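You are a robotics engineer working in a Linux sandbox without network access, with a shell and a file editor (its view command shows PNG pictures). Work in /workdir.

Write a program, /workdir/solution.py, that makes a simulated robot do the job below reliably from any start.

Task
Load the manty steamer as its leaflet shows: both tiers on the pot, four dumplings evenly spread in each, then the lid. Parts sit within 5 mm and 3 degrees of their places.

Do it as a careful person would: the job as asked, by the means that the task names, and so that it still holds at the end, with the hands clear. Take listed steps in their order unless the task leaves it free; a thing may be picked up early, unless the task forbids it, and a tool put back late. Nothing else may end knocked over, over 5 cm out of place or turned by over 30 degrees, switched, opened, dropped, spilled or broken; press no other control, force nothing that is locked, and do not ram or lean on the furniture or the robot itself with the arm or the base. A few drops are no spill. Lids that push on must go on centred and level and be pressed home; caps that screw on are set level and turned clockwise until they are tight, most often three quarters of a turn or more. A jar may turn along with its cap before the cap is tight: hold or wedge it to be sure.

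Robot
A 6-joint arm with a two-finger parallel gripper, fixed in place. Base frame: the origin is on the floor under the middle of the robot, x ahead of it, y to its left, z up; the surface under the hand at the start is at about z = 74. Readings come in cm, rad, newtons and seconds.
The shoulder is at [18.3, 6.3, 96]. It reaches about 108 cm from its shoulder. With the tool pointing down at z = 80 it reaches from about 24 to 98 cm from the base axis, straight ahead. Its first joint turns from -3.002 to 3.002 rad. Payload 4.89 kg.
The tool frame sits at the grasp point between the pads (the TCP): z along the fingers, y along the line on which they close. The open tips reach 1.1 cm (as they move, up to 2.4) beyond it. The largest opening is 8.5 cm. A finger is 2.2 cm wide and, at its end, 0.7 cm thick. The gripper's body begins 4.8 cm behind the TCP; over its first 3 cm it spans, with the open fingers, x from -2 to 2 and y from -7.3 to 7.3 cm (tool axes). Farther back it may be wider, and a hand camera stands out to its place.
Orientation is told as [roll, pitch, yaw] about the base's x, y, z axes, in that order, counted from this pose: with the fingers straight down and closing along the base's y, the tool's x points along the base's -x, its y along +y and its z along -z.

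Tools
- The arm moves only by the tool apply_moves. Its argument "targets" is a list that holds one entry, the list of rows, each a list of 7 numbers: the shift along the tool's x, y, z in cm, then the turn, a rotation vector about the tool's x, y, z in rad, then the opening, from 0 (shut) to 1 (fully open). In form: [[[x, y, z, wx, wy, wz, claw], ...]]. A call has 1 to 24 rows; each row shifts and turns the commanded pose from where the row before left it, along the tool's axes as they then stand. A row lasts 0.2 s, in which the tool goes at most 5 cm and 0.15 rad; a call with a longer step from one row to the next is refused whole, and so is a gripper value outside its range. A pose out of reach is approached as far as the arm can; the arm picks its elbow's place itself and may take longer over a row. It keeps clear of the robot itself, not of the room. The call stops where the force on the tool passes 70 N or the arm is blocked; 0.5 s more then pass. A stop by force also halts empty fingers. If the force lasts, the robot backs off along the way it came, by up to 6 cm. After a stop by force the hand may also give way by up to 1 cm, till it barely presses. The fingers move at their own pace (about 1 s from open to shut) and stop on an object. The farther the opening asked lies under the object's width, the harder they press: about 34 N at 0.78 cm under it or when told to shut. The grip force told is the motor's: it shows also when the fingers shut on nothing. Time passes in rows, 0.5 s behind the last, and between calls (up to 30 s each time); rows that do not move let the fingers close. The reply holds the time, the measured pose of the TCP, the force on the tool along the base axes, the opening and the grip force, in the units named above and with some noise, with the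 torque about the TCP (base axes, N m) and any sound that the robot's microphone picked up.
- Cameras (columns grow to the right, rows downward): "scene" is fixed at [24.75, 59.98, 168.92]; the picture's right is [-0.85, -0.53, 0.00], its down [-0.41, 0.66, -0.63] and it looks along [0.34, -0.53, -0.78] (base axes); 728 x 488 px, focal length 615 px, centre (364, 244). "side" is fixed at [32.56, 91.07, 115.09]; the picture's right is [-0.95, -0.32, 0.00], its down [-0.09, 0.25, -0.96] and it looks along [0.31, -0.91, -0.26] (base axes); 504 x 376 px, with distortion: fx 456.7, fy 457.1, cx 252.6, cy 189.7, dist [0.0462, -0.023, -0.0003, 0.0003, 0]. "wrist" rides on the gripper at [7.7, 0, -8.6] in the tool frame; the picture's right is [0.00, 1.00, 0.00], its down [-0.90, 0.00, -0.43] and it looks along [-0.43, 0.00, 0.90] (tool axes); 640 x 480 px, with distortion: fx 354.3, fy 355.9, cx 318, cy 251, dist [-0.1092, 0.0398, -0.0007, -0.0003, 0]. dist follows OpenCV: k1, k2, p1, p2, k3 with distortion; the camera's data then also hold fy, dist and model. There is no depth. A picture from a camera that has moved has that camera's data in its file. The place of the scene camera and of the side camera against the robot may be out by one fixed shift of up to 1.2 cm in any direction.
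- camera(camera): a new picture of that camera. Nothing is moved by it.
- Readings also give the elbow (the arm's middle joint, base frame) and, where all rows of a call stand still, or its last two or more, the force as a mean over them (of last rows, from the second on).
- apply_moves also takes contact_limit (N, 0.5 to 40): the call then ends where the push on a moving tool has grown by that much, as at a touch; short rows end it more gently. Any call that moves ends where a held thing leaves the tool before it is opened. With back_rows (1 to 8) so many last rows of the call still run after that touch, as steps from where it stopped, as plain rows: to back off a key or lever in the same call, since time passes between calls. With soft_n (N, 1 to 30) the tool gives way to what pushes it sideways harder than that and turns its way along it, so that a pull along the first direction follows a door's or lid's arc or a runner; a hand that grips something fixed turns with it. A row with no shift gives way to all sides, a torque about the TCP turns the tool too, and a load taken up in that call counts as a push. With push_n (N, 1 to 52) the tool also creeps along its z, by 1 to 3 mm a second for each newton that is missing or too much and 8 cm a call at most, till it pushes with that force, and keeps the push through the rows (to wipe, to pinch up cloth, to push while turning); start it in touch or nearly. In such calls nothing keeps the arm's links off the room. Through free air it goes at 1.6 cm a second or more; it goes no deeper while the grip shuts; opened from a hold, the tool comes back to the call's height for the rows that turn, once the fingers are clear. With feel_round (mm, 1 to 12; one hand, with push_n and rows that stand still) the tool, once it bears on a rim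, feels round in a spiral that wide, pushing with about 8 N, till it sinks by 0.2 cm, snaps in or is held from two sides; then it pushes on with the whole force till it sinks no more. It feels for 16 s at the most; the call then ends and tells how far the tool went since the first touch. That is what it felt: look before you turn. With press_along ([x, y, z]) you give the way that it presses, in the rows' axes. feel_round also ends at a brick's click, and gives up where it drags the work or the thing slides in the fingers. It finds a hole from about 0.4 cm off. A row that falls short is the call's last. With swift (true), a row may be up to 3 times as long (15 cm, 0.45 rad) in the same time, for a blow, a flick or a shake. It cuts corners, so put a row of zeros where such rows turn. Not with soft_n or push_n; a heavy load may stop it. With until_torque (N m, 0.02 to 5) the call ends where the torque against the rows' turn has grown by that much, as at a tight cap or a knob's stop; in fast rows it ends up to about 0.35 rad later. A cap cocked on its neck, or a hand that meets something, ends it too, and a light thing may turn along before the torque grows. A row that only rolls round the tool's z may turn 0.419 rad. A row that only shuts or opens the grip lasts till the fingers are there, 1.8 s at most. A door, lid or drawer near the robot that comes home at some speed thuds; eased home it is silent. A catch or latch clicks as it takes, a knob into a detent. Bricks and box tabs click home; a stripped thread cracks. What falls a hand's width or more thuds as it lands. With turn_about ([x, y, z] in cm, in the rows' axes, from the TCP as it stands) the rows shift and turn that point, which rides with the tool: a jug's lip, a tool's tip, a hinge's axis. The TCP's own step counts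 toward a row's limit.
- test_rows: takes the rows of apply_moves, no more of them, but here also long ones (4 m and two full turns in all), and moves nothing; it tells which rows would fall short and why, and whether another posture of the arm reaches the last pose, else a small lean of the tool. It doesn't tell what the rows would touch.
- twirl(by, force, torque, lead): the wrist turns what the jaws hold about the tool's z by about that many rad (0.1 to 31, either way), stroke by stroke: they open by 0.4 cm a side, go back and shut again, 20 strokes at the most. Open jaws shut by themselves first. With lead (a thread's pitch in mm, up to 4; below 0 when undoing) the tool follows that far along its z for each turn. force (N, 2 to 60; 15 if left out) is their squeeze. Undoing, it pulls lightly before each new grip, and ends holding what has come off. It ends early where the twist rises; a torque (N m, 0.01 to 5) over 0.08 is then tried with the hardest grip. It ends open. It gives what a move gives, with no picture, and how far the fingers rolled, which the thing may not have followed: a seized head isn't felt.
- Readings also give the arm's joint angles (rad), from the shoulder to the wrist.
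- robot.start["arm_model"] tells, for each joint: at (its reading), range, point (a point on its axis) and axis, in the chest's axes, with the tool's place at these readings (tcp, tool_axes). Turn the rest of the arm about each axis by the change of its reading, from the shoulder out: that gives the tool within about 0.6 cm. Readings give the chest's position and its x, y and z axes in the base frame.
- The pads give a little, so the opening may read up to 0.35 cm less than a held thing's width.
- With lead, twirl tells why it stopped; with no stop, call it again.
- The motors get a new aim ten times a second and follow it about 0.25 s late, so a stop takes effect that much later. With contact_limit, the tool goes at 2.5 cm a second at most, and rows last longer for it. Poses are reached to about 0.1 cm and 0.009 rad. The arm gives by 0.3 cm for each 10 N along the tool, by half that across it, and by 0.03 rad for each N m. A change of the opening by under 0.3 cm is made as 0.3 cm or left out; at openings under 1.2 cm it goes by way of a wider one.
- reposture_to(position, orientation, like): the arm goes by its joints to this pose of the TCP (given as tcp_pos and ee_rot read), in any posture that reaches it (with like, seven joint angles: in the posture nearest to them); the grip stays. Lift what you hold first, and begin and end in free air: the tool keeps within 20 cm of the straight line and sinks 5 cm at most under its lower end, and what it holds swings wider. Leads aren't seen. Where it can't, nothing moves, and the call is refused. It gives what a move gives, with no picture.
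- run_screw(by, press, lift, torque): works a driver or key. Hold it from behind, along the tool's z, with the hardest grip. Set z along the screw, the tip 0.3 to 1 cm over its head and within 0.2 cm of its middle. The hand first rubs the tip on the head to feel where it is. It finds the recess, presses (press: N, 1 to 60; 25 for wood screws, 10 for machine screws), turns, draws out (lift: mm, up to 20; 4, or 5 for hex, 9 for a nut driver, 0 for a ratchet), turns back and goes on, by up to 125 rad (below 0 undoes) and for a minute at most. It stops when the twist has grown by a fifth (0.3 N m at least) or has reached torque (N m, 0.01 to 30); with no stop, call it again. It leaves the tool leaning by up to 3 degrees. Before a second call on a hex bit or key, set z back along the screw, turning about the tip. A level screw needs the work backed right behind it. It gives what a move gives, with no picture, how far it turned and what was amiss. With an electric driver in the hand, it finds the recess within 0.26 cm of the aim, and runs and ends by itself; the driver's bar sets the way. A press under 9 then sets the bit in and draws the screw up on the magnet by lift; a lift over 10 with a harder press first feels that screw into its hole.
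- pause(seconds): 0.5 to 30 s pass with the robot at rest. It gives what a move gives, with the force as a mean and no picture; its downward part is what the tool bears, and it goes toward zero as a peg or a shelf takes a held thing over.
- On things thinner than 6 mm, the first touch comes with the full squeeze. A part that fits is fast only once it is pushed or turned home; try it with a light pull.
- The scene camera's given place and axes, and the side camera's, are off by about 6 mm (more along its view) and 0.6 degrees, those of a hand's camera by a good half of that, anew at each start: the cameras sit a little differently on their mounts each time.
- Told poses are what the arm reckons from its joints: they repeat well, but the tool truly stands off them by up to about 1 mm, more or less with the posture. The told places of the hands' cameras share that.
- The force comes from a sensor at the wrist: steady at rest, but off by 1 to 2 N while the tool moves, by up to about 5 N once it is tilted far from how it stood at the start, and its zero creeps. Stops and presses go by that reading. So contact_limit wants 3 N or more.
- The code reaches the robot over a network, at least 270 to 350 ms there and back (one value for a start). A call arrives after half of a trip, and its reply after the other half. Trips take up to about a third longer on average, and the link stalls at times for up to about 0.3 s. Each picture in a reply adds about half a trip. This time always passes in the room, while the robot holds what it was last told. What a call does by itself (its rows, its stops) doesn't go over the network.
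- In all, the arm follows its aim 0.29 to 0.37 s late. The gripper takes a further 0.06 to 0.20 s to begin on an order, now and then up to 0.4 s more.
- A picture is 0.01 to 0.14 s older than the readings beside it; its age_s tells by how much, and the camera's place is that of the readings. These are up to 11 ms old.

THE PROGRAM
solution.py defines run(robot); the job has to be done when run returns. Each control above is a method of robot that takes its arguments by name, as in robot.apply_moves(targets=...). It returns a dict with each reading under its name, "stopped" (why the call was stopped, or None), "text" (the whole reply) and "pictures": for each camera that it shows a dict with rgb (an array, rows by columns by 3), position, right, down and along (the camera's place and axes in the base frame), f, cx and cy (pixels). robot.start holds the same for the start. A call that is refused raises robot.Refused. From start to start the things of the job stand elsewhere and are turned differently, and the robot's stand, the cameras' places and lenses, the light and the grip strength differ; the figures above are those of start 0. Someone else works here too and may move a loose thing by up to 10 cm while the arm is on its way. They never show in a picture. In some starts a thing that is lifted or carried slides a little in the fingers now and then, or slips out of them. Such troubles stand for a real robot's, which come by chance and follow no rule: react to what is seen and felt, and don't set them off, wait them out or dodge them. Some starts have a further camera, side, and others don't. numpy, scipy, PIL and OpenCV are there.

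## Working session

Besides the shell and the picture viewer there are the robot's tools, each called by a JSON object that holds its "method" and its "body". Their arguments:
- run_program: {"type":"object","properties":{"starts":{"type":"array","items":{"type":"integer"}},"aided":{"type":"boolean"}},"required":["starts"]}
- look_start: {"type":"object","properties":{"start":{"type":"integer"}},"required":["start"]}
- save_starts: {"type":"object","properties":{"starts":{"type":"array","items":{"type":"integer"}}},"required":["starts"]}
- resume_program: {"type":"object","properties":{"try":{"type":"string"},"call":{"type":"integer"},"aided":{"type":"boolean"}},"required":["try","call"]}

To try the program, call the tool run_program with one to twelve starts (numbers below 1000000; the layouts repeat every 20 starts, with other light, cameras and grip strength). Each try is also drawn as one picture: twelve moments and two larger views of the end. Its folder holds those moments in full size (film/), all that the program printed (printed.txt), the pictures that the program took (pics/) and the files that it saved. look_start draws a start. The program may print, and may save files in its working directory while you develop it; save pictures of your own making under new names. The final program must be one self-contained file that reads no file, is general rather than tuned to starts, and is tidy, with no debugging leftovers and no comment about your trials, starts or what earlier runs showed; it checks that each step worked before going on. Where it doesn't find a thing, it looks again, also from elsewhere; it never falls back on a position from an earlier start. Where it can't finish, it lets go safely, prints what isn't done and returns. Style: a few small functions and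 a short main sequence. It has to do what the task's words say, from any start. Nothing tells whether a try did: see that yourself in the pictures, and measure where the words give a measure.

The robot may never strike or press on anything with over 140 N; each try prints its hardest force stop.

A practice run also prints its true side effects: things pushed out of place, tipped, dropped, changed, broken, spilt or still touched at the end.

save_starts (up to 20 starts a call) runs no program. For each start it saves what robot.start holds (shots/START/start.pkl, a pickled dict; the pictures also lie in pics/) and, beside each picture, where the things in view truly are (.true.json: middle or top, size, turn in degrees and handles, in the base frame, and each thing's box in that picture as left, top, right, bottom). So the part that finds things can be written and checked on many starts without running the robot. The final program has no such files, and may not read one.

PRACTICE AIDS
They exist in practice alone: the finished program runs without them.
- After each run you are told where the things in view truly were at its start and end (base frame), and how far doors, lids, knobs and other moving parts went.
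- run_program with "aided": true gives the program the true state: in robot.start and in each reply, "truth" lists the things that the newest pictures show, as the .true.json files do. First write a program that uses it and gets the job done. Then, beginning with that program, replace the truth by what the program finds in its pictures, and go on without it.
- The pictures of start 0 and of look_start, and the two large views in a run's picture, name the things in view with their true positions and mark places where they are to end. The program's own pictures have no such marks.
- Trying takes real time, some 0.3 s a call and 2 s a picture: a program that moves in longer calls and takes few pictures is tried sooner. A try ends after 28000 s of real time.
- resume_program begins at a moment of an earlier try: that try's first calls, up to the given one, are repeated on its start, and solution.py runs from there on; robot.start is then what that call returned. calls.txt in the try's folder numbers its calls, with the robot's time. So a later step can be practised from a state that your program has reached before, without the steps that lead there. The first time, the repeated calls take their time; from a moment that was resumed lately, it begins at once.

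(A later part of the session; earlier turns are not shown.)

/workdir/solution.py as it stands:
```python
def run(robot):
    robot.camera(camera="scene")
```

```bash
cd /workdir && ls && wc -l core.py && cat mk.py devtail.py && sed -n 1,330p core.py
```

```text
__pycache__
an1.py
an2.py
an3.py
an4.py
collect.py
core.py
core_v1.py
core_v2.py
data.py
devtail.py
e1.py
e10.py
e2.py
e3.py
e4.py
e5.py
e6.py
e7.py
e8.py
e9.py
ev.py
inj_c.py
inj_d.py
inj_l.py
inj_tmp.py
lib0.py
lm.py
mk.py
mont.py
mounts.pkl
p1.py
p2.py
p3.py
p4.py
p5.py
pics
pm.py
rp.py
runs
shots
showlog.py
solution.py
start0
t.py
t1.py
t2.py
t3.py
t4.py
t5.py
t6.py
v
vision.py
947 core.py
"""python3 mk.py [run_dir call] [extra.py]  -> solution.py = core + harness"""
import sys,os
a=sys.argv[1:]; extra=''
if a and a[-1].endswith('.py'): extra=open(a.pop()).read()
rep=(os.path.abspath(a[0]),int(a[1])) if a else None
open('solution.py','w').write(open('core.py').read()+f"\nREPLAY = {rep!r}\n"+extra+open('devtail.py').read())
import py_compile; py_compile.compile('solution.py',doraise=True)


# ================= development harness (not part of the final program)
import pickle as _pickle, os as _os, json as _json, glob as _glob, sys as _sys, traceback as _tb
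np.set_printoptions(precision=2, suppress=True, linewidth=200)
_LINES = []
def dbg(*a):
    _LINES.append("   # " + " ".join(f"{x:.2f}" if isinstance(x, float) else str(x) for x in a))
_print = print
def print(*a):
    dbg(*a); _print(f"[{len(_Log.log)}]", *a)
def _where():
    f, names = _sys._getframe(2), []
    while f and f.f_code.co_name not in ("persist", "run", "load"):
        if not f.f_code.co_name.startswith("<") and f.f_code.co_name not in ("send", "look_from", "travel", "move", "feel", "call"): names.append(f.f_code.co_name)
        f = f.f_back
    return ">".join(names[::-1])
class _Log:
    log = []
    def __init__(self, robot, replay=None):
        self.robot, self.Refused, self.start, self.old, self.files = robot, robot.Refused, robot.start, [], []
        if replay:
            self.start, old = _pickle.load(open(replay[0] + "/log.pkl", "rb"))
            self.old = old[:replay[1]]
    def __getattr__(self, name):
        def call(**kw):
            n = len(self.log)
            while n < len(self.old) and self.old[n][0] == "test_rows" != name:
                self.log.append(self.old[n]); n += 1
            if n < len(self.old) and name == "test_rows" != self.old[n][0]:
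                return {"text": "every row is in reach"}
            if n < len(self.old):
                assert self.old[n][0] == name, (n, name, self.old[n][0])
                reply = dict(self.old[n][2])
                if name == "camera":
                    reply["pictures"] = {k: dict(p, rgb=cv2.imdecode(p["png"], 1)) for k, p in reply["pictures"].items()}
            elif name == "apply_moves" and "inject" in globals():
                reply = inject(self.robot, _where(), kw)
            else:
                reply = getattr(self.robot, name)(**kw)
            keep = dict(reply)
            keep["pictures"] = {k: {**{a: b for a, b in p.items() if a != "rgb"}, "png": cv2.imencode(".png", np.asarray(p["rgb"]))[1]} for k, p in (reply.get("pictures") or {}).items()}
            self.log.append((name, kw, keep))
            line = f"{n + 1} {_where()}"
            if name == "apply_moves" or name == "pause":
                line += f" n={len(kw.get('targets', [[]])[0])} t={reply.get('t')} p={reply['tcp_pos']} r={np.degrees(reply['ee_rot']).round(1)} gap={reply['finger_gap']} F={reply['contact_force']} M={reply['wrist_torque']}"
                if reply["stopped"]: line += " STOP: " + reply["stopped"][11:50]
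                if "reach" in reply["text"]: line += " OUT OF REACH"
            elif name == "test_rows" and "every row is in reach" not in reply["text"]:
                line += " " + reply["text"][:90].replace("\n", " ")
            _LINES.append(line)
            return reply
        return call
_run = run
def run(robot):
    log = _Log(robot, REPLAY)
    try:
        _run(log)
    except Exception:
        _print(_tb.format_exc())
    finally:
        start = dict(log.start); start["pictures"] = {"wrist": start["pictures"]["wrist"]}
        _pickle.dump((start, log.log), open("log.pkl", "wb"))
        open("log.txt", "w").write("\n".join(_LINES) + "\n")
"""Loads the manty steamer: a tier, four dumplings, a tier, four dumplings, the lid.

All is measured with the wrist camera, whose mount is first calibrated on a tier's holes.
Lengths are in cm, angles in rad, and poses are 4 x 4 matrices in the base frame. A tier's pose
is that of its floor, the stack's that of its top rim (both with x along the handles), the lid's
that of its edge, and a dumpling's that of its middle, with z towards the knot.
"""
import cv2
import numpy as np
from scipy.ndimage import correlate1d, maximum_filter1d
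from scipy.optimize import least_squares, linear_sum_assignment
from scipy.spatial import cKDTree
from scipy.spatial.transform import Rotation

TABLE, BOARD, POT_HEIGHT, TIER_HEIGHT = 74.0, 1.2, 8.35, 5.2
RIM_RADIUS, LID_RADIUS = 9.0, 9.17
HOLES = np.array([(radius * np.cos(angle), radius * np.sin(angle), 0)
                  for radius, count in ((1.2, 4), (2.8, 10), (4.4, 16), (6.0, 22), (7.4, 26))
                  for angle in np.arange(count) * 2 * np.pi / count])
HOLE_TREE = cKDTree(HOLES)
PLACES = np.array([(3.3, 3.3, 0), (3.3, -3.3, 0), (-3.3, 3.3, 0), (-3.3, -3.3, 0)])
DOUGH = np.array([1.056, 1.0, 0.852])  # a dumpling's colour against that of steel
# How far a dumpling reaches from its middle, by the cosine (-1 to 1) of the angle to its axis.
BULGE = (1.7, 2.44, 2.49, 2.5, 2.44, 2.32, 2.2, 2.05, 1.84, 1.74, 1.7)
BELLY, KNOT = -0.55, 1.65
SURVEYS = ([(48, 12), (48, -18), (48, -48)], [(35, -65), (62, -45), (68, -15), (62, 20), (35, 30)])
DOWN = np.diag([-1.0, 1.0, -1.0])
ALL, SHIFT, LEVEL = [0, 1, 2, 3, 4, 5], [0, 1, 2], [0, 1]


class Setback(Exception):
    """An attempt has failed in a way that another may mend."""


# ---------------------------------------------------------------- poses

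def frame(position=(0, 0, 0), turn=(0, 0, 0)):
    pose = np.eye(4)
    pose[:3, :3], pose[:3, 3] = Rotation.from_rotvec(turn).as_matrix(), position
    return pose


def hand_pose(position, yaw, pitch=0, roll=0):
    pose = frame(position)
    pose[:3, :3] = Rotation.from_euler("xyz", [roll, pitch, yaw]).as_matrix() @ DOWN
    return pose


def hand_angles(pose):
    """Yaw, pitch and roll, the yaw counted within the wrist's range at that place."""
    roll, pitch, yaw = Rotation.from_matrix(pose[:3, :3] @ DOWN).as_euler("xyz")
    middle = bearing(pose) - 0.3
    return np.array([middle + wrap(yaw - middle), pitch, roll])


def aimed(position, axis):
    """The pose at this position whose z runs along the axis."""
    return frame(position, Rotation.align_vectors([axis], [(0, 0, 1)])[0].as_rotvec())


def raised(pose, by):
    return frame((0, 0, by)) @ pose


def levelled(pose, height):
    return frame((*pose[:2, 3], height), (0, 0, heading(pose)))


def carry(pose, points):
    return np.asarray(points) @ pose[:3, :3].T + pose[:3, 3]


def wrap(angle, period=2 * np.pi):
    return (angle + period / 2) % period - period / 2


def heading(pose):
    return np.arctan2(pose[1, 0], pose[0, 0])


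def bearing(pose):
    return np.arctan2(pose[1, 3], pose[0, 3])


def tilt(pose):
    return np.arccos(np.clip(pose[2, 2], -1, 1))


def apart(one, other):
    return np.linalg.norm(one[:2, 3] - other[:2, 3])


def offset(pose, seat):
    """How far a pose is shifted and turned against another; half turns do not count."""
    return np.r_[(pose - seat)[:2, 3], wrap(heading(pose) - heading(seat), np.pi)]


def shifted(pose, by):
    return frame((*by[:2], 0)) @ pose @ frame(turn=(0, 0, by[2]))


def circle(count):
    angles = np.arange(count) * 2 * np.pi / count
    return np.column_stack([np.cos(angles), np.sin(angles), np.zeros(count)])


def grid(count, cell):
    ticks = np.arange(-count, count + 1) * cell
    return np.stack(np.broadcast_arrays(ticks, ticks[:, None], 0), -1)


def adjust(pose, misfit, free, scale=0.05):
    """Fits the free ones of a pose's three shifts and three turns, paying little heed to outliers."""
    def moved(values):
        step = np.zeros(6)
        step[free] = values
        return pose @ frame(step[:3], step[3:] / 10)
    fit = least_squares(lambda values: np.append(misfit(moved(values)), 0.01 * values),
                        np.zeros(len(free)), loss="cauchy", f_scale=scale, max_nfev=40)
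    return moved(fit.x)


# ---------------------------------------------------------------- pictures

class View:
    """A picture of the wrist camera with its geometry; the mount corrects the camera's told place."""

    def __init__(self, picture, mount):
        self.rgb = np.asarray(picture["rgb"], np.float32)
        self.grey = np.log(self.rgb.mean(2) + 10)
        self.hue = np.log((self.rgb[..., 0] + 15) / (self.rgb[..., 2] + 15))
        axes = np.column_stack([picture["right"], picture["down"], picture["along"]])
        self.told = frame(picture["position"], Rotation.from_matrix(axes).as_rotvec())
        self.pose = self.told @ mount
        self.eye = self.pose[:3, 3]
        self.focal = np.array([picture["f"], picture.get("fy", picture["f"])])
        self.middle = np.array([picture["cx"], picture["cy"]])
        self.lens = picture.get("dist", np.zeros(5))

    def distort(self, flat):
        k1, k2, p1, p2, k3 = self.lens
        x, y = flat[..., 0], flat[..., 1]
        r2 = np.minimum(x * x + y * y, 2.5)
        gain = 1 + r2 * (k1 + r2 * (k2 + r2 * k3))
        return np.stack([x * gain + 2 * p1 * x * y + p2 * (r2 + 2 * x * x),
                         y * gain + 2 * p2 * x * y + p1 * (r2 + 2 * y * y)], -1)

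    def pixels(self, points):
        local = carry(np.linalg.inv(self.pose), points)
        return self.distort(local[..., :2] / np.maximum(local[..., 2:], 1e-3)) * self.focal + self.middle

    def rays(self, pixels):
        """The pixels' directions in the camera's own axes."""
        seen = flat = (np.reshape(pixels, (-1, 2)) - self.middle) / self.focal
        for _ in range(12):
            flat = flat + seen - self.distort(flat)
        return np.column_stack([flat, np.ones(len(flat))])

    def ground(self, height, pixel=(320, 200)):
        """The level pose at this height that a pixel shows."""
        plane = frame((0, 0, height))
        return plane @ frame(on_plane(self.pose, self.rays(pixel), plane)[0])

    def sample(self, image, pose, points):
        """An image's values at a grid of points given in a pose's axes; NaN outside the picture."""
        places = self.pixels(carry(pose, points)).astype(np.float32)
        return cv2.remap(image, places, None, cv2.INTER_LINEAR, borderValue=(np.nan,) * 3)


def on_plane(camera, rays, plane):
    """Where a camera's rays meet the xy plane of a pose, in that pose's axes."""
    local = np.linalg.inv(plane) @ camera
    ways = rays @ local[:3, :3].T
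    return local[:3, 3] - ways * local[2, 3] / np.minimum(ways[:, 2:], -1e-3)


def blur(image, sigma):
    return cv2.GaussianBlur(image, (0, 0), sigma)


def peaks(score, least, window):
    """Columns and rows of the local maxima, refined between pixels, the highest first."""
    top = (score == cv2.dilate(score, np.ones((window, window)))) & (score > least)
    rows, cols = np.array(np.nonzero(top[1:-1, 1:-1])) + 1
    high = score[rows, cols]

    def vertex(before, after):
        return (after - before) / (2 * (high - before) + 2 * (high - after) + 1e-12)
    found = np.column_stack([cols + vertex(score[rows, cols - 1], score[rows, cols + 1]),
                             rows + vertex(score[rows - 1, cols], score[rows + 1, cols])])
    return found[np.argsort(-high)]


# ---------------------------------------------------------------- tiers, by their holes

def spots(view, plane):
    """Rays to the small round spots that may be holes in about this plane."""
    sigma = 0.18 * view.focal[0] / max(carry(np.linalg.inv(plane), view.eye)[2], 5)
    smooth = blur(view.grey, sigma)
    xx, yy, xy = (cv2.Sobel(smooth, cv2.CV_32F, *order) / 4 for order in ((2, 0), (0, 2), (1, 1)))
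    return view.rays(peaks(sigma ** 4 * (xx * yy - xy * xy), 0.003, 2 * int(2 * sigma) + 1)[:400])


def vote_holes(points, reach, cell=0.2):
    """The few shifts and turns at which the pattern of holes meets most of the points."""
    count, found = int(2 * reach / cell), []
    points = points[np.abs(points).max(1) < reach + 8, :2]
    for turn in np.arange(-np.pi / 2, np.pi / 2, 0.04):
        shifts = (points[:, None] - carry(frame(turn=(0, 0, turn)), HOLES)[:, :2]).reshape(-1, 2)
        cols, rows = ((shifts[np.abs(shifts).max(1) < reach - cell] + reach) / cell).astype(int).T
        votes = np.bincount(rows * count + cols, minlength=count ** 2).reshape(count, count)
        _, most, _, place = cv2.minMaxLoc(blur(votes.astype(np.float32), 0.8))
        found.append((most, (*((np.array(place) + 0.5) * cell - reach), 0), (0, 0, turn)))
    return [frame(shift, turn) for _, shift, turn in sorted(found)[-5:]]


def match_holes(camera, rays, pose, within):
    """The rays that hit holes of a tier in this pose, and those holes."""
    gaps, which = HOLE_TREE.query(on_plane(camera, rays, pose))
    return rays[gaps < within], HOLES[which[gaps < within]]


def snap_holes(camera, rays, pose):
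    """Fits a tier's pose to the rays that pass close to its holes."""
    for within in (0.45, 0.45, 0.3, 0.2):
        hits, holes = match_holes(camera, rays, pose, within)
        pose = adjust(pose, lambda trial: (on_plane(camera, hits, trial) - holes).ravel(), ALL)
    return pose


def fit_tier(view, guess, reach=2.5, rays=None):
    """The pose of a tier within reach of the guess, or None."""
    def hits(trial, within=0.12):
        return len(match_holes(view.pose, rays, trial, within)[0])
    rays = spots(view, guess) if rays is None else rays
    votes = vote_holes(on_plane(view.pose, rays, guess), reach)
    pose = max((snap_holes(view.pose, rays, guess @ vote) for vote in votes), key=hits)
    return pose if hits(pose) >= max(20, 0.58 * hits(pose, 0.6)) else None


def see_tiers(view, height):
    """The tiers that stand with their floors at about this height."""
    plane, found = view.ground(height), []
    rays = spots(view, plane)
    while len(found) < 2 and (pose := fit_tier(view, plane, 0.8 * (view.eye[2] - height), rays)) is not None:
        found.append(pose)
        rays = rays[np.linalg.norm(on_plane(view.pose, rays, pose), axis=1) > RIM_RADIUS]
    return found


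# ---------------------------------------------------------------- pot and lid, by their circles

def ring_places(view, height, radius):
    """Level poses at which the picture may show a circle of this radius, the likeliest first."""
    plane, cell = view.ground(height), max((view.eye[2] - height) / 300, 0.08)
    down, across = np.gradient(blur(view.sample(view.grey, plane, grid(320, cell)), 1))
    slope = np.nan_to_num(across + 1j * down)
    grain = slope ** 2 / (np.abs(slope) ** 2 + 0.02 ** 2)
    spokes = grid(int((radius + 0.5) / cell), cell) @ (1, 1j, 0)
    band = np.exp(-0.5 * ((np.abs(spokes) - radius) / 0.17) ** 2)
    ring = band * np.exp(2j * np.angle(spokes)) / band.sum()
    score = sum(cv2.filter2D(part(grain), -1, part(ring), borderType=cv2.BORDER_CONSTANT)
                for part in (np.real, np.imag))
    return [plane @ frame((*((place - 320) * cell), 0)) for place in peaks(score, 0.15, 15)[:4]]


def bead(cuts):
    return cuts[:, 12:-12] - (cuts[:, :-24] + cuts[:, 24:]) / 2


def edge(cuts):
    return np.abs(cuts[:, 16:-8] - cuts[:, 8:-16])


def fit_ring(view, pose, radius, feature, free):
    """Fits a circle to a bright bead or to an edge; gives its pose and the share of it that is seen."""
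    def misfit(trial):
        return np.linalg.norm(on_plane(view.pose, rays, trial), axis=1) - radius
    spokes = circle(120)
    for width in (0.8, 0.4, 0.3):
        radii = radius + np.arange(-width - 0.24, width + 0.25, 0.02)
        cuts = view.sample(view.grey, pose, spokes[:, None] * radii[:, None])
        marks = np.nan_to_num(feature(cv2.GaussianBlur(cuts, (13, 1), 2.5)))
        points = carry(pose, spokes * radii[12 + marks.argmax(1), None])
        rays = view.rays(view.pixels(points[marks.max(1) > 0.04]))
        pose = adjust(pose, misfit, free)
    return pose, np.sum(np.abs(misfit(pose)) < 0.08) / len(spokes)


def along_handles(view, rim):
    """The rim's pose, turned so that x runs through the two black handles."""
    points = circle(720)[:, None] * np.array([[10.6], [10.9], [11.2]]) - (0, 0, 1.05)
    band = view.sample(view.grey, rim, points).mean(1)
    dark = np.clip(np.nan_to_num(np.nanmedian(band) - band), 0, 0.6)
    handle = np.interp(np.abs(np.arange(-50, 51)), (20, 30), (1, -1))
    best = correlate1d(dark[:360] + dark[360:], handle, mode="wrap").argmax()
    return rim @ frame(turn=(0, 0, best * np.pi / 360))


def see_pots(view, height):
    fits = [fit_ring(view, guess, RIM_RADIUS, bead, LEVEL) for guess in ring_places(view, height, RIM_RADIUS)]
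    return [along_handles(view, rim) for rim, share in fits if share > 0.55][:1]


def fit_lid(view, guess, free=ALL):
    """The pose of the lid close to the guess, or None."""
    pose, share = fit_ring(view, guess, LID_RADIUS, edge, free)
    knob = np.nan_to_num(view.sample(view.grey, pose, circle(24)[None] * 0.9 + (0, 0, 4.4)), nan=9)
    dome = np.nan_to_num(view.sample(view.grey, pose, circle(24)[None] * 6.5 + (0, 0, 1.2)))
    return pose if share > 0.45 and np.median(dome) - np.median(knob) > 0.35 else None


def see_lids(view, height):
    fits = (fit_lid(view, guess, LEVEL) for guess in ring_places(view, height, LID_RADIUS))
    return [pose for pose in fits if pose is not None][:1]


# ---------------------------------------------------------------- dumplings, by colour and outline

def bulge(cosine):
    return np.interp(cosine, np.linspace(-1, 1, len(BULGE)), BULGE)


def dough_blobs(view, white, height):
    """Poses of the dough-coloured blobs that have a dumpling's size; a channel may be overexposed."""
    rgb, dough = blur(view.rgb, 1) + 4, white * DOUGH
    wanted = np.minimum(dough * (rgb / dough).max(2, keepdims=True), 259)
    mask = (np.log(wanted / rgb).max(2) < 0.1) & (rgb.min(2) < 254) & (rgb.max(2) > 40)
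    mask = cv2.morphologyEx(mask.astype(np.uint8), cv2.MORPH_CLOSE, np.ones((3, 3)))
    depth = blur(cv2.distanceTransform(np.pad(mask, 1), cv2.DIST_L2, 5)[1:-1, 1:-1], 2)
```

```bash
cd /workdir && sed -n 330,660p core.py
```

```text
    depth = blur(cv2.distanceTransform(np.pad(mask, 1), cv2.DIST_L2, 5)[1:-1, 1:-1], 2)
    for pixel in peaks(depth, 5, 15):
        pose = view.ground(height, pixel)
        size = depth[int(pixel[1]), int(pixel[0])] * np.linalg.norm(pose[:3, 3] - view.eye) / view.focal[0]
        if 1.1 < size < 3.2:
            yield pose


def outline(view, pose):
    """The innermost colour edge round a dumpling: for each ray that grazes it, directions square to that ray."""
    spokes, radii = circle(48), np.arange(1.2, 3.2, 0.03)
    cut = aimed(pose[:3, 3], view.eye - pose[:3, 3])
    hue = cv2.GaussianBlur(view.sample(view.hue, cut, spokes[:, None] * radii[:, None]), (15, 1), 2.5)
    steps = np.nan_to_num(np.abs(hue[:, 8:] - hue[:, :-8]))
    clear = (steps == maximum_filter1d(steps, 9)) & (steps > np.maximum(0.35 * steps.max(1, keepdims=True), 0.04))
    rays = carry(cut, spokes * radii[4 + clear.argmax(1), None]) - view.eye
    ways = np.cross(rays[clear.any(1), None], spokes @ cut[:3, :3].T)
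    return view.eye, ways / np.linalg.norm(ways, axis=2, keepdims=True)


def fit_dumpling(views, pose, free):
    """Fits a dumpling to its outlines; gives its pose and how well each outline agrees, from 0 to 1."""
    def gaps(trial):
        return [(ways @ (eye - trial[:3, 3]) - bulge(ways @ trial[:3, 2])).max(1) for eye, ways in outlines]
    for scale in (0.2, 0.05):
        outlines = [outline(view, pose) for view in views]
        pose = adjust(pose, lambda trial: np.concatenate(gaps(trial)), free, scale)
    return pose, [np.sum(1 / (1 + (gap / 0.12) ** 2)) / 48 for gap in gaps(pose)]


def towards_knot(view, pose):
    """The dumpling's pose, turned about its belly to where its pleats meet; None if no knot shows."""
    belly, points = carry(pose, (0, 0, BELLY)), grid(40, 0.06)
    cut, radii = aimed(belly, view.eye - belly), np.linalg.norm(points, axis=2)
    plan = np.nan_to_num(view.sample(view.grey, cut, points), nan=5)
    folds = np.clip(blur(plan, 2.2) - blur(plan, 0.8), 0, 0.1) * (radii < 1.85)
    collar, top = np.exp(-0.5 * ((radii - 0.63) / 0.1) ** 2), radii < 0.45
    _, most, _, (col, row) = cv2.minMaxLoc(cv2.filter2D(folds, -1, collar / collar.sum() - top / top.sum()))
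    aside = points[row, col, :2] * (1 - 1.9 / np.linalg.norm(view.eye - belly)) / (KNOT - BELLY)
    if most < 0.009 or aside @ aside > 0.6:
        return None
    axis = cut[:3, :3] @ (*aside, np.sqrt(1 - aside @ aside))
    return aimed(belly - BELLY * axis, axis)


def see_dumplings(view, white, height):
    """The dumplings at about this height; one that shows no knot is given as upside down."""
    found = []
    for blob in dough_blobs(view, white, height):
        if any(apart(blob, other) < 3 for other in found):
            continue
        pose, (match,) = fit_dumpling([view], blob, SHIFT)
        if (turned := towards_knot(view, pose)) is None:
            pose = pose @ frame(turn=(np.pi, 0, 0))
        else:
            pose, (match,) = fit_dumpling([view], turned, SHIFT)
        if match > 0.6 and abs(pose[2, 3] - height) < 4.5:
            found.append(pose)
    return found


# ---------------------------------------------------------------- the arm

class Arm:
    """Moves the hand, and notices when what it holds is gone."""

    def __init__(self, robot):
        self.robot, self.mount, self.opening, self.held = robot, np.eye(4), 8.5, None
        self.read(robot.start)
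        self.camera = np.linalg.inv(self.pose) @ View(robot.start["pictures"]["wrist"], self.mount).told

    def read(self, reply):
        self.pose, self.gap = hand_pose(reply["tcp_pos"], *reply["ee_rot"][::-1]), reply["finger_gap"]

    def look(self):
        view = View(self.robot.camera(camera="wrist")["pictures"]["wrist"], self.mount)
        self.pose = view.told @ np.linalg.inv(self.camera)
        return view

    def path(self, goals, step, turn=0.14):
        """Poses along straight legs through the goals; the hand turns about what it holds."""
        pivot, path = frame() if self.held is None else frame(self.held[:3, 3]), [self.pose]
        for goal in goals:
            start, end = (np.r_[(pose @ pivot)[:3, 3], hand_angles(pose)] for pose in (path[-1], goal))
            count = int(max(np.linalg.norm((end - start)[:3]) / step, np.abs(end - start)[3:].sum() / turn) + 0.99)
            path += [hand_pose(state[:3], *state[3:]) @ np.linalg.inv(pivot)
                     for state in np.linspace(start, end, max(count, 1) + 1)[1:]]
        return path

    def rows(self, path):
        steps = (np.linalg.inv(one) @ other for one, other in zip(path, path[1:]))
        return [[*map(float, step[:3, 3]), *map(float, Rotation.from_matrix(step[:3, :3]).as_rotvec()),
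                 self.opening / 8.5] for step in steps]

    def send(self, path, **options):
        """Follows the path and tells whether the hand was stopped."""
        rows = self.rows(path)
        for first in range(0, len(rows), 24):
            reply = self.robot.apply_moves(targets=[rows[first:first + 24]], **options)
            self.read(reply)
            if self.held is not None and (self.gap < 0.15 or "left the tool" in (reply["stopped"] or "")):
                self.held = None
                raise Setback("it has slipped out of the fingers")
            if reply["stopped"] or "out of reach" in reply["text"]:
                return True
        return False

    def move(self, *goals):
        """Goes through the goals and tells whether the hand has arrived."""
        self.send(self.path(goals + goals[-1:], 4.5 if self.held is None else 3.6))
        return np.linalg.norm(self.pose[:3, 3] - goals[-1][:3, 3]) < 0.6

    def feel(self, goal, step):
        """Creeps to the goal and tells whether something was touched on the way."""
        return self.send(self.path([goal], step), contact_limit=4.5)

    def reaches(self, *goals):
        rows = self.rows(self.path(goals, 20, 0.6))
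        return "every row is in reach" in self.robot.test_rows(targets=[rows])["text"]

    def drawn_in(self, pose):
        """The pose, moved towards the base as far as the arm's reach asks."""
        while np.hypot(*carry(pose, (0, 0, -20))[:2]) > 76 and not self.reaches(pose):
            pose = frame((*-0.035 * pose[:2, 3], 0)) @ pose
        return pose

    def grip(self, opening):
        self.opening = opening
        self.send([self.pose] * 2)

    def take(self, hand, part, kind):
        """Goes down to this pose of the hand and shuts the fingers on the part."""
        touched = self.feel(hand, 2)
        if np.linalg.norm(self.pose[:3, 3] - hand[:3, 3]) > 0.6:
            raise Setback(f"the fingers were stopped on the way to the {kind.name}")
        if touched:
            self.move(self.pose @ frame((0, 0, -0.4)))
        self.grip(0)
        if not kind.gaps[0] < self.gap < kind.gaps[1]:
            self.grip(kind.opening)
            raise Setback(f"the fingers have missed the {kind.name}")
        self.held = np.linalg.inv(self.pose) @ part

    def lower(self, hand, play=0.5):
        """Lowers what is held, and tells whether it is felt to rest at the height of this pose."""
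        touched = self.feel(raised(hand, play + 0.3), 2) or self.feel(raised(hand, -play - 0.3), 0.2)
        return touched and self.pose[2, 3] < hand[2, 3] + play

    def leave(self, kind, rests):
        """Backs off, letting go if the part rests where it should; tells whether it did."""
        if rests:
            self.held = None
            self.grip(kind.opening)
        self.move(self.pose @ frame((0, 0, -5)))
        return rests

    def withdraw(self):
        """Puts down whatever is still held, right where it is, and goes up."""
        if self.held is not None:
            self.held, width = None, self.gap
            self.feel(raised(self.pose, TABLE + 2.5 - self.pose[2, 3]), 2)
            self.grip(min(width + 2, 8.5))
        self.move(raised(self.pose, max(TABLE + 30 - self.pose[2, 3], 0)))


def hand_points(opening):
    """Points on the fingers, the gripper's body, the camera and the wrist, in the tool's axes."""
    side, depths = opening / 2, np.r_[2.15, 1, 0:-4.1:-0.5, -4.8, -6.5, -8]
    thick = np.interp(-depths, (1, 3, 4.8, 7.8, 8), (1.1, 1.5, 2, 2, 4))
    wide = side + np.interp(-depths, (-2, 1, 3, 4.8), (0.75, 1.3, 2.6, 3.05))
    points = [(x * u, y * v, z) for x, y, z in zip(thick, wide, depths)
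              for u in (-1, 0, 1) for v in ((-1, 1) if z > -4.5 else (-1, -0.5, 0, 0.5, 1))]
    camera = [(x, y, -6.5) for x in (6, 10) for y in (-3, 0, 3)]
    return np.vstack([points, camera, circle(16) * 15 - (0, 0, 20)])


def clearance(points, rings):
    """For each set of points, its distance from upright rings (x, y, inner radius, outer radius, top)."""
    room = np.full(len(points), np.inf)
    for x, y, inner, outer, top in rings:
        radius = np.hypot(points[..., 0] - x, points[..., 1] - y)
        room = np.minimum(room, np.maximum(np.maximum(inner - radius, radius - outer), points[..., 2] - top).min(1))
    return room


# ---------------------------------------------------------------- the kinds of parts

class Tier:
    """Pinched by its wall, well away from the handles."""
    name, stand, seat, opening, gaps, hang = "tier", 0.25, -0.6, 2.5, (0.15, 1.0), 5.0
    turns, slack = (0, np.pi), (0.025, 0.3, 2.0)
    grasps = [frame(turn=(0, 0, angle + half)) @ hand_pose((8.9, 0, 4.65), side)
              for angle in np.radians(np.arange(36, 145, 18)) for half in (0, np.pi) for side in (-np.pi / 2, np.pi / 2)]
    fit, see = staticmethod(fit_tier), staticmethod(see_tiers)


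class Lid:
    """Taken by its knob."""
    name, stand, seat, opening, gaps, hang = "lid", 1.22, 0.37, 6.0, (2.6, 3.6), 6.2
    turns, slack = np.arange(12) * np.pi / 6, (0.07, 0.5, 0.4)
    grasps = [hand_pose((0, 0, 5.0), yaw) for yaw in turns]
    fit, see = staticmethod(fit_lid), staticmethod(see_lids)


class Dumpling:
    """Taken round its belly, with the fingers closing level and the hand leaning as needed."""
    name, opening, gaps = "dumpling", 6.0, (3.3, 5.1)
    leans = [hand_pose((0, 0, 0), yaw, pitch)
             for yaw in np.radians(np.arange(0, 360, 10)) for pitch in np.radians(np.arange(-55, 56, 5))]


class Stack:
    """The pot with the tiers that sit on it."""
    name = "pot"


# ---------------------------------------------------------------- the bench

class Bench:
    """What is known of the things on the table, the looking that keeps it true, and the ways between them."""

    def __init__(self, arm):
        self.arm, self.table, self.white, self.surveys = arm, TABLE, np.ones(3), 0
        self.known = {Stack: [], Tier: [], Lid: [], Dumpling: []}
        self.rims = []  # of the pot and of the tiers that sit on it
        self.inside = []  # the dumplings in the top tier
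        self.homes = {}  # where the tiers and the lid stood, by their level in the stack
        self.spare = []  # where the dumplings stood
        self.failed = []  # poses of the hand at which a grasp has failed
        self.brought = False  # whether a tier or the lid may lie on the stack, not yet checked

    def tiers_on(self):
        return len(self.rims[1:])

    def top(self):
        return self.table + POT_HEIGHT + self.tiers_on() * (TIER_HEIGHT + Tier.seat)

    def axis(self):
        """The top rim's pose, put half way back over the pot so that the seats' play does not add up."""
        return shifted(self.rims[-1], offset(self.rims[0], self.rims[-1]) / 2)

    def note(self, rim):
        """Takes in a new measure of the top rim; if it has gone beyond its play, all below have gone along."""
        if self.rims and apart(rim, self.rims[-1]) > 0.6:
            self.rims = [shifted(old, offset(rim, self.rims[-1])) for old in self.rims]
        self.rims[-1:], self.known[Stack] = [rim], [rim]

    def in_line(self):
        x, y, turn = offset(self.rims[-1], self.rims[0])
        return np.hypot(x, y) < 0.38 and abs(turn) < 0.028

    def in_stack(self, pose):
        return any(apart(pose, rim) < RIM_RADIUS for rim in self.known[Stack]) and pose[2, 3] > self.table + 5

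    def see(self, kind, view):
        if kind is Stack and self.tiers_on():
            tiers = see_tiers(view, self.top() - TIER_HEIGHT)
            return [levelled(tier, self.top()) for tier in tiers if abs(tier[2, 3] + TIER_HEIGHT - self.top()) < 1]
        if kind is Stack:
            return see_pots(view, self.top())
        if kind is Dumpling:
            return [pose for pose in see_dumplings(view, self.white, self.table + 2.5) if not self.in_stack(pose)]
        return [pose for pose in kind.see(view, self.table + kind.stand) if not self.in_stack(pose)]

    def travel(self, goal, hang=2.4):
        """Goes up, across above everything, and down to the goal."""
        start, end = (self.arm.drawn_in(raised(pose, max(self.top() + hang + 2 - pose[2, 3], 0)))
                      for pose in (self.arm.pose, goal))
        return self.arm.move(start, end, goal)

    def bring(self, goal):
        """Carries a dumpling to just above the goal, as low as the stack and the things on the table allow."""
        line = self.arm.path([goal], 3.5, 0.4)
        points = np.array([carry(hand, hand_points(Dumpling.opening)) for hand in line])
        near = np.linalg.norm(points[..., :2] - self.known[Stack][0][:2, 3], axis=2) < 17
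        lifts = (np.where(near, self.top() + 2.5, self.table + 7) - points[..., 2]).max(1)
        return self.arm.move(*map(raised, line, lifts), raised(goal, min(lifts[-1], TIER_HEIGHT + 0.3)))

    def look_from(self, hand):
        self.travel(self.arm.drawn_in(hand))
        return self.arm.look()

    def look_at(self, pose, height=27, slant=0.22, yaw=None):
        """A picture from about this height over a pose, with the view slanting along the hand's yaw."""
        yaw = bearing(pose) if yaw is None else yaw
        level = max(pose[2, 3] + height - 8.6, self.top() + 4.4)
        ahead = 7.7 - slant * (level + 8.6 - pose[2, 3])
        return self.look_from(hand_pose((*pose[:2, 3] + ahead * np.array([np.cos(yaw), np.sin(yaw)]), level), yaw))

    def survey(self):
        """Looks over the whole table, from other places than the last time."""
        self.arm.opening = 8.5
        views = [self.look_from(hand_pose((x, y, self.table + 44), 0)) for x, y in SURVEYS[self.surveys % 2]]
        self.surveys += 1
        for kind in self.known:
            seen = [(apart(pose, view.pose), pose) for view in views for pose in self.see(kind, view)]
            fresh = []
            for _, pose in sorted(seen, key=lambda entry: entry[0]):
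                if all(apart(pose, other) > 3.5 for other in fresh):
                    fresh.append(pose)
            self.known[kind] = fresh or (self.known[kind] if kind is Stack else [])

    def likeliest(self, kind):
        """The known part of this kind to go for next: the nearest to the stack, overturned ones late."""
        centre = self.known[Stack][0] if self.known[Stack] else frame()
        return min(self.known[kind], key=lambda pose: apart(pose, centre) + 20 * (tilt(pose) > np.pi / 2), default=None)

    def locate(self, kind):
        """A part of this kind, measured from right above it, and the picture of it."""
        lost = False
        for _ in range(6):
            if lost or not self.known[kind]:
                self.survey()
            if (guess := self.likeliest(kind)) is None:
                continue
            view = self.look_at(guess, 22, 0.1) if kind is Dumpling else self.look_at(guess)
            seen = [pose for pose in self.see(kind, view) if apart(pose, guess) < 12]
            others = [pose for pose in self.known[kind]
                      if apart(pose, guess) > 11 and all(apart(pose, new) > 3.5 for new in seen)]
            lost = kind is Stack and not seen
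            self.known[kind] = [guess] if lost else seen + others
            if seen and apart(self.likeliest(kind), guess) < 3:
                return self.likeliest(kind), view
        raise Setback(f"no {kind.name} is to be seen")

    def forget(self, kind, part):
        self.known[kind] = [pose for pose in self.known[kind] if apart(pose, part) > 2]
        self.inside = [pose for pose in self.inside if apart(pose, part) > 2]

    def obstacles(self, place):
        """Upright rings that stand for the known things, leaving out the one at this place."""
```

```bash
cd /workdir && sed -n 660,1000p core.py
```

```text
        """Upright rings that stand for the known things, leaving out the one at this place."""
        rings = []
        for rim in self.known[Stack] + [raised(tier, TIER_HEIGHT) for tier in self.known[Tier] if apart(tier, place) > 0]:
            x, y, z = rim[:3, 3]
            rings.append((x, y, 8.8, 12, z + 0.2) if apart(rim, place) < 8 else (x, y, 0, 9.2, z + 0.2))
            rings += [(*carry(rim, (u, v, 0))[:2], 0, 1.7, z - 0.9) for u in (-10.5, 10.5) for v in (-1, 1)]
        for lid in self.known[Lid]:
            steps = ((9.2, 1.3), (6, 2.6), (1.7, 4.5)) if apart(lid, place) > 0 else ()
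            rings += [(*lid[:2, 3], 0, radius, lid[2, 3] + rise) for radius, rise in steps]
        return rings + [(*pose[:2, 3], 0, 2.4, pose[2, 3] + 1.8)
                        for pose in self.known[Dumpling] + self.inside if apart(pose, place) > 2]

    def choose(self, opening, place, hands, costs=0, ground=()):
        """The best of these poses of the hand that keeps clear of things and is in reach, or None."""
        hands = np.array(hands)
        points = hand_points(opening) @ hands[:, :3, :3].transpose(0, 2, 1) + hands[:, None, :3, 3]
        room = clearance(points, self.obstacles(place))
        twist = np.abs([wrap(hand_angles(hand)[0] - bearing(hand) + 0.3) for hand in hands])
        stretch = np.maximum(np.abs(np.hypot(hands[:, 0, 3], hands[:, 1, 3]) - 62) - 20, 0)
        costs = costs + 0.15 * np.maximum(1.5 - room, 0) + 0.02 * twist + 0.01 * stretch
        for failed in self.failed:
            costs = costs + 0.3 * (np.linalg.norm((hands - failed) * (1, 1, 1, 0.2), axis=(1, 2)) < 0.8)
        fits = (room > 0.1) & (twist < 2.75) & (clearance(points, [(0, 0, 0, 999, self.table), *ground]) > -0.1)
        ranked = [hands[index] for index in np.argsort(costs) if fits[index]]
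        return next((hand for hand in ranked[:30] if self.arm.reaches(hand @ frame((0, 0, -7)), hand)), None)

    def pick(self, kind, part, hand, refit):
        """Takes the part, after a last look from just above it."""
        if hand is None:
            raise Setback(f"there is no room to take the {kind.name}")
        self.arm.opening = kind.opening
        self.failed.append(hand)
        if not self.travel(hand @ frame((0, 0, -6.5))):
            raise Setback(f"the hand does not get to the {kind.name}")
        now = refit(self.arm.look(), part)
        if now is None or apart(now, part) > 1:
            self.failed.pop()
            raise Setback(f"the {kind.name} is no longer where it was")
        self.arm.take(now @ np.linalg.inv(part) @ hand, now, kind)
        self.failed.pop()
        self.forget(kind, part)


# ---------------------------------------------------------------- the steps

def calibrate(bench):
    """Finds the camera's true mount, the table's height and the light's colour from views of a tier."""
    tier, view = bench.locate(Tier)
    views = [view]
    for yaw, pitch, roll in ((-0.2, 0.4, 0), (-1.6, 0.1, 0), (1.0, 0.3, 0.25), (-0.2, 0.2, -0.35)):
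        turned = hand_pose((0, 0, 0), bearing(tier) + yaw, pitch, roll)
        views.append(bench.look_from(frame(tier[:3, 3] - carry(turned @ bench.arm.camera, (0, -4.5, 30))) @ turned))
    fits = [fit_tier(view, tier, 4) for view in views]
    if any(fit is None for fit in fits):
        raise Setback("the tier does not show in every view")
    matches = [match_holes(view.pose, spots(view, fit), fit, 0.15) for view, fit in zip(views, fits)]

    def misfit(values):
        mount, pose = frame(values[:3], values[3:6]), frame(values[6:9], (0, 0, values[9]))
        return np.concatenate([(on_plane(view.told @ mount, rays, pose) - holes)[:, :2].ravel()
                               for view, (rays, holes) in zip(views, matches)])
    fit = least_squares(misfit, [0] * 6 + [*tier[:3, 3], heading(tier)], loss="soft_l1", f_scale=0.03)
    if np.sqrt(np.mean(fit.fun ** 2)) > 0.04:
        raise Setback("the views of the tier do not agree")
    bench.arm.mount, bench.table = frame(fit.x[:3], fit.x[3:6]), fit.x[8] - Tier.stand
    floors = [view.sample(view.rgb, pose, grid(20, 0.25)) + 4 for view, pose in zip(views, fits)]
    bench.white = np.nanmedian([floor / floor[..., 1:2] for floor in floors], axis=(0, 1, 2))
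    bench.surveys = 0
    bench.survey()
    stands = [levelled(pose, bench.table + BOARD) for pose in bench.known[Dumpling] if tilt(pose) < 0.5]
    bench.spare = sorted(stands, key=lambda spot: sum(apart(spot, other) for other in stands))
    return True


def sits(kind, part, seat):
    """Whether a tier or the lid lies in its seat: level, at that height, and centred."""
    return all(np.less((tilt(part), abs(part[2, 3] - seat[2, 3]), apart(part, seat)), kind.slack))


def put_cover(bench, kind, goal):
    """Brings the held tier or lid to the goal; tells whether it was seen to rest there and let go."""
    arm = bench.arm
    hands = [goal @ frame(turn=(0, 0, turn)) @ np.linalg.inv(arm.held) for turn in kind.turns]
    if (hand := bench.choose(kind.opening, goal, hands)) is None or not bench.travel(raised(hand, 3), kind.hang):
        return False
    goal = hand @ arm.held
    if (seen := kind.fit(arm.look(), arm.pose @ arm.held)) is not None:
        dbg("in hand", (np.linalg.inv(arm.pose @ arm.held) @ seen)[:3, 3], np.degrees(Rotation.from_matrix((np.linalg.inv(arm.pose @ arm.held) @ seen)[:3, :3]).as_rotvec()))
        arm.held = np.linalg.inv(arm.pose) @ seen
    else: dbg("in hand NONE")
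    hand = goal @ np.linalg.inv(arm.held)
    felt = arm.move(raised(hand, 2)) and arm.lower(hand)
    seen = kind.fit(arm.look(), goal)
    dbg("rest", felt, "NONE" if seen is None else np.r_[np.degrees(tilt(seen)), seen[:3, 3] - goal[:3, 3]])
    return arm.leave(kind, felt if seen is None else sits(kind, seen, goal))


def move_cover(bench, kind, part, on_stack):
    """Moves a tier or the lid onto the stack, or else back to where it stood on the table."""
    hand = bench.choose(kind.opening, part, [part @ grasp for grasp in kind.grasps])
    bench.pick(kind, part, hand, kind.fit)
    bench.brought, home = True, bench.homes[bench.tiers_on()]
    if on_stack and any(put_cover(bench, kind, raised(bench.axis(), kind.seat)) for _ in range(2)):
        return
    if not any(put_cover(bench, kind, home) for _ in range(2)):
        raise Setback(f"the {kind.name} does not come to rest")
    bench.known[kind].append(home)


def fetch_cover(bench, kind):
    part, _ = bench.locate(kind)
    bench.homes[bench.tiers_on()] = levelled(part, bench.table + kind.stand)
    move_cover(bench, kind, part, True)


def check_cover(bench, kind):
    """Tells whether the tier or lid last brought sits on the stack, and takes it off if it lies there amiss."""
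    seat = raised(bench.rims[-1], kind.seat)
    view = bench.look_at(seat, 31)
    fits = [kind.fit(view, pose) for pose in kind.see(view, seat[2, 3])]
    part = next((pose for pose in fits if pose is not None and pose[2, 3] > seat[2, 3] - 3), None)
    if part is not None: dbg("cover", np.r_[np.degrees(tilt(part)), part[:3, 3] - seat[:3, 3], np.degrees(offset(part, seat)[2])].round(2), offset(part, bench.rims[0]) * (1, 1, 57.3))
    if part is not None and not sits(kind, part, seat):
        move_cover(bench, kind, part, False)
        return False
    bench.brought = False
    if part is not None and kind is Tier:
        bench.rims.append(raised(seat, TIER_HEIGHT))
        bench.note(levelled(part, bench.top()))
        bench.inside = []
    return part is not None


def straighten(bench):
    """Lifts the top tier and seats it anew."""
    dbg("straighten", offset(bench.rims[-1], bench.rims[0]) * (1, 1, 57.3))
    tier = raised(bench.rims.pop(), -TIER_HEIGHT)
    bench.known[Stack], bench.brought = bench.rims[-1:], True
    move_cover(bench, Tier, tier, True)


def size_up(bench, dumpling, view):
    """The pose of a dumpling that shows no knot from above, from its outlines seen all round."""
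    views = [view] + [bench.look_at(dumpling, 20, 0.55, bearing(dumpling) + yaw) for yaw in (1.8, -0.3, -2.4)]
    belly = carry(dumpling, (0, 0, -BELLY))
    axes = np.vstack([circle(8) * 0.7 - (0, 0, 0.7), circle(4) * 0.7 + (0, 0, 0.7), [(0, 0, 1)]])
    fits = [fit_dumpling(views, aimed(belly - BELLY * axis, axis), ALL) for axis in axes]
    pose, matches = max(fits, key=lambda fit: sum(fit[1]))
    dbg("size_up", np.r_[np.degrees(tilt(pose)), pose[:3, 2], pose[:3, 3], matches].round(2))
    if np.median(matches) < 0.66:
        bench.forget(Dumpling, dumpling)
        raise Setback("what looked like a dumpling is none")
    return pose


def nudge(bench, dumpling):
    """Drags a dumpling a little way to where it has more room, with the fingers astride its top."""
    arm, ways = bench.arm, 2.5 * circle(12)
    way = ways[clearance((dumpling[:3, 3] + ways)[:, None], bench.obstacles(dumpling)).argmax()]
    hands = [frame(dumpling[:3, 3] + (0, 0, 0.7) - 2.2 * lean[:3, 2]) @ lean for lean in Dumpling.leans]
    arm.opening, bench.failed = 3.4, []
    hand = bench.choose(arm.opening, dumpling, hands, np.array([np.pi - tilt(hand) for hand in hands]))
    if hand is not None and bench.travel(hand @ frame((0, 0, -5))):
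        arm.feel(hand @ frame((0, 0, -1.5)), 2)
        if arm.feel(hand @ frame((0, 0, 1)), 0.3):
            arm.send(arm.path([frame(way) @ arm.pose], 0.3), push_n=3)
        arm.move(arm.pose @ frame((0, 0, -5)))


def dumpling_grasp(bench, dumpling, view):
    """The pose of the hand that takes a dumpling as nearly along its axis as there is room for, or None."""
    belly, points = carry(dumpling, (0, 0, BELLY)), grid(8, 0.6)
    board = levelled(dumpling, bench.table + BOARD)
    wood = view.sample(view.hue, board, points) > np.log(bench.white[0] / bench.white[2]) + 0.4
    ground = [(x, y, 0, 0.45, z) for x, y, z in carry(board, points[wood])]
    ground.append((*bench.known[Stack][0][:2, 3], 0, RIM_RADIUS, bench.top() - TIER_HEIGHT))
    options = [(lean, back) for lean in Dumpling.leans for back in (1.35, 1.75)]
    hands = [frame(belly - back * lean[:3, 2]) @ lean for lean, back in options]
    costs = [np.arccos(np.clip(-lean[:3, 2] @ dumpling[:3, 2], -1, 1)) + back / 2 for lean, back in options]
    return bench.choose(Dumpling.opening, dumpling, hands, np.array(costs), ground)


def pick_dumpling(bench, dumpling, view):
    def refit(close, guess):
        pose, matches = fit_dumpling([view, close], guess, SHIFT)
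        dbg("refit", pose[:3, 3] - guess[:3, 3], np.array(matches), np.degrees(tilt(guess)))
        return pose if min(matches) > 0.4 and abs(pose[2, 3] - guess[2, 3]) < 0.8 else None
    if tilt(dumpling) > np.pi / 2:
        dumpling = size_up(bench, dumpling, view)
    if tilt(dumpling) < 0.2:
        dumpling = frame(dumpling[:3, 3])
    hand = dumpling_grasp(bench, dumpling, view)
    if hand is None or sum(apart(failed, dumpling) < 2.5 for failed in bench.failed) > 1:
        nudge(bench, dumpling)
        raise Setback("the dumpling was hemmed in")
    bench.pick(Dumpling, dumpling, hand, refit)
    bench.arm.held[1, 3] = -BELLY * bench.arm.held[1, 2]


def dumpling_hand(bench, spot, most_tilt):
    """The pose of the hand that stands the held dumpling most nearly upright on a free spot, or None."""
    if any(apart(spot, other) < 4.8 for other in bench.known[Dumpling] + bench.inside):
        return None
    hands, tilts = [], []
    for lean in Dumpling.leans:
        dumpling = lean @ bench.arm.held
        if tilt(dumpling) < most_tilt:
            hands.append(frame(spot[:3, 3] + (0, 0, bulge(-dumpling[2, 2])) - dumpling[:3, 3]) @ lean)
            tilts.append(tilt(dumpling))
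    ground = [(*spot[:2, 3], 0, 15, spot[2, 3])]
    return bench.choose(Dumpling.opening, spot, hands, np.array(tilts), ground) if hands else None


def put_dumpling(bench, spot, most_tilt, play):
    """Stands the held dumpling on a free spot; tells whether it was let go there."""
    hand = dumpling_hand(bench, spot, most_tilt)
    return hand is not None and bench.bring(hand) and bench.arm.leave(Dumpling, bench.arm.lower(hand, play))


def put_aside(bench):
    """Stands the held dumpling as upright as may be where one stood before."""
    for spot in bench.spare:
        if put_dumpling(bench, spot, np.pi, 1.5):
            bench.known[Dumpling].append(raised(spot, bulge(-1)))
            return
    raise Setback("there is no spot to put the dumpling down")


def fill(bench, view):
    """Tells whether four dumplings stand on their places in the top tier, and otherwise brings or moves one."""
    floor = raised(bench.axis(), -TIER_HEIGHT)
    height = floor[2, 3] + bulge(-1)
    bench.inside = [pose for pose in see_dumplings(view, bench.white, height) if bench.in_stack(pose)]
    spots_seen = np.array([view.ground(height, view.pixels(pose[:3, 3]))[:2, 3] for pose in bench.inside])
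    errors = np.linalg.norm(spots_seen.reshape(-1, 1, 2) - carry(floor, PLACES)[:, :2], axis=2)
    pairs = list(zip(*linear_sum_assignment(errors ** 2)))
    wrong = [(one, place) for one, place in pairs if errors[one, place] > 0.3 or tilt(bench.inside[one]) > 0.25]
    if wrong or len(pairs) == 4: dbg("fill", *[f"{errors[one, place]:.2f}/{np.degrees(tilt(bench.inside[one])):.0f}" for one, place in pairs])
    if wrong:
        one, place = max(wrong, key=lambda pair: errors[pair] + bench.inside[pair[0]][2, 3])
        pick_dumpling(bench, bench.inside[one], view)
    elif len(pairs) < 4:
        place = min(set(range(4)) - {place for _, place in pairs})
        pick_dumpling(bench, *bench.locate(Dumpling))
    else:
        return True
    if not put_dumpling(bench, floor @ frame(PLACES[place]), 0.25, 0.7):
        put_aside(bench)
    return False


def load(bench):
    """Looks, makes the move that is due, and tells whether the steamer is loaded."""
    kind = Tier if bench.tiers_on() < 2 else Lid
    if bench.brought:
        return check_cover(bench, kind) and kind is Lid
    rim, view = bench.locate(Stack)
    bench.note(rim)
    if not bench.in_line():
        straighten(bench)
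    elif not bench.tiers_on() or fill(bench, view):
        fetch_cover(bench, kind)
    return False


def persist(bench, step, tries):
    """Repeats a step until it sees its work done, or until it has failed too often on end."""
    failures = 0
    for _ in range(tries):
        try:
            if step(bench):
                return True
            failures = 0
        except (Setback, ValueError, bench.arm.robot.Refused) as trouble:
            print(f"Setback: {trouble}.")
            bench.arm.withdraw()
            if (failures := failures + 1) > 7:
                break
    return False


def run(robot):
    bench = Bench(Arm(robot))
    done = persist(bench, calibrate, 4) and persist(bench, load, 60)
    bench.arm.withdraw()
    if not done:
        print(f"Not done: {bench.tiers_on()} of 2 tiers are on, the top one with "
              f"{len(bench.inside)} of 4 dumplings, and the lid is not.")
```

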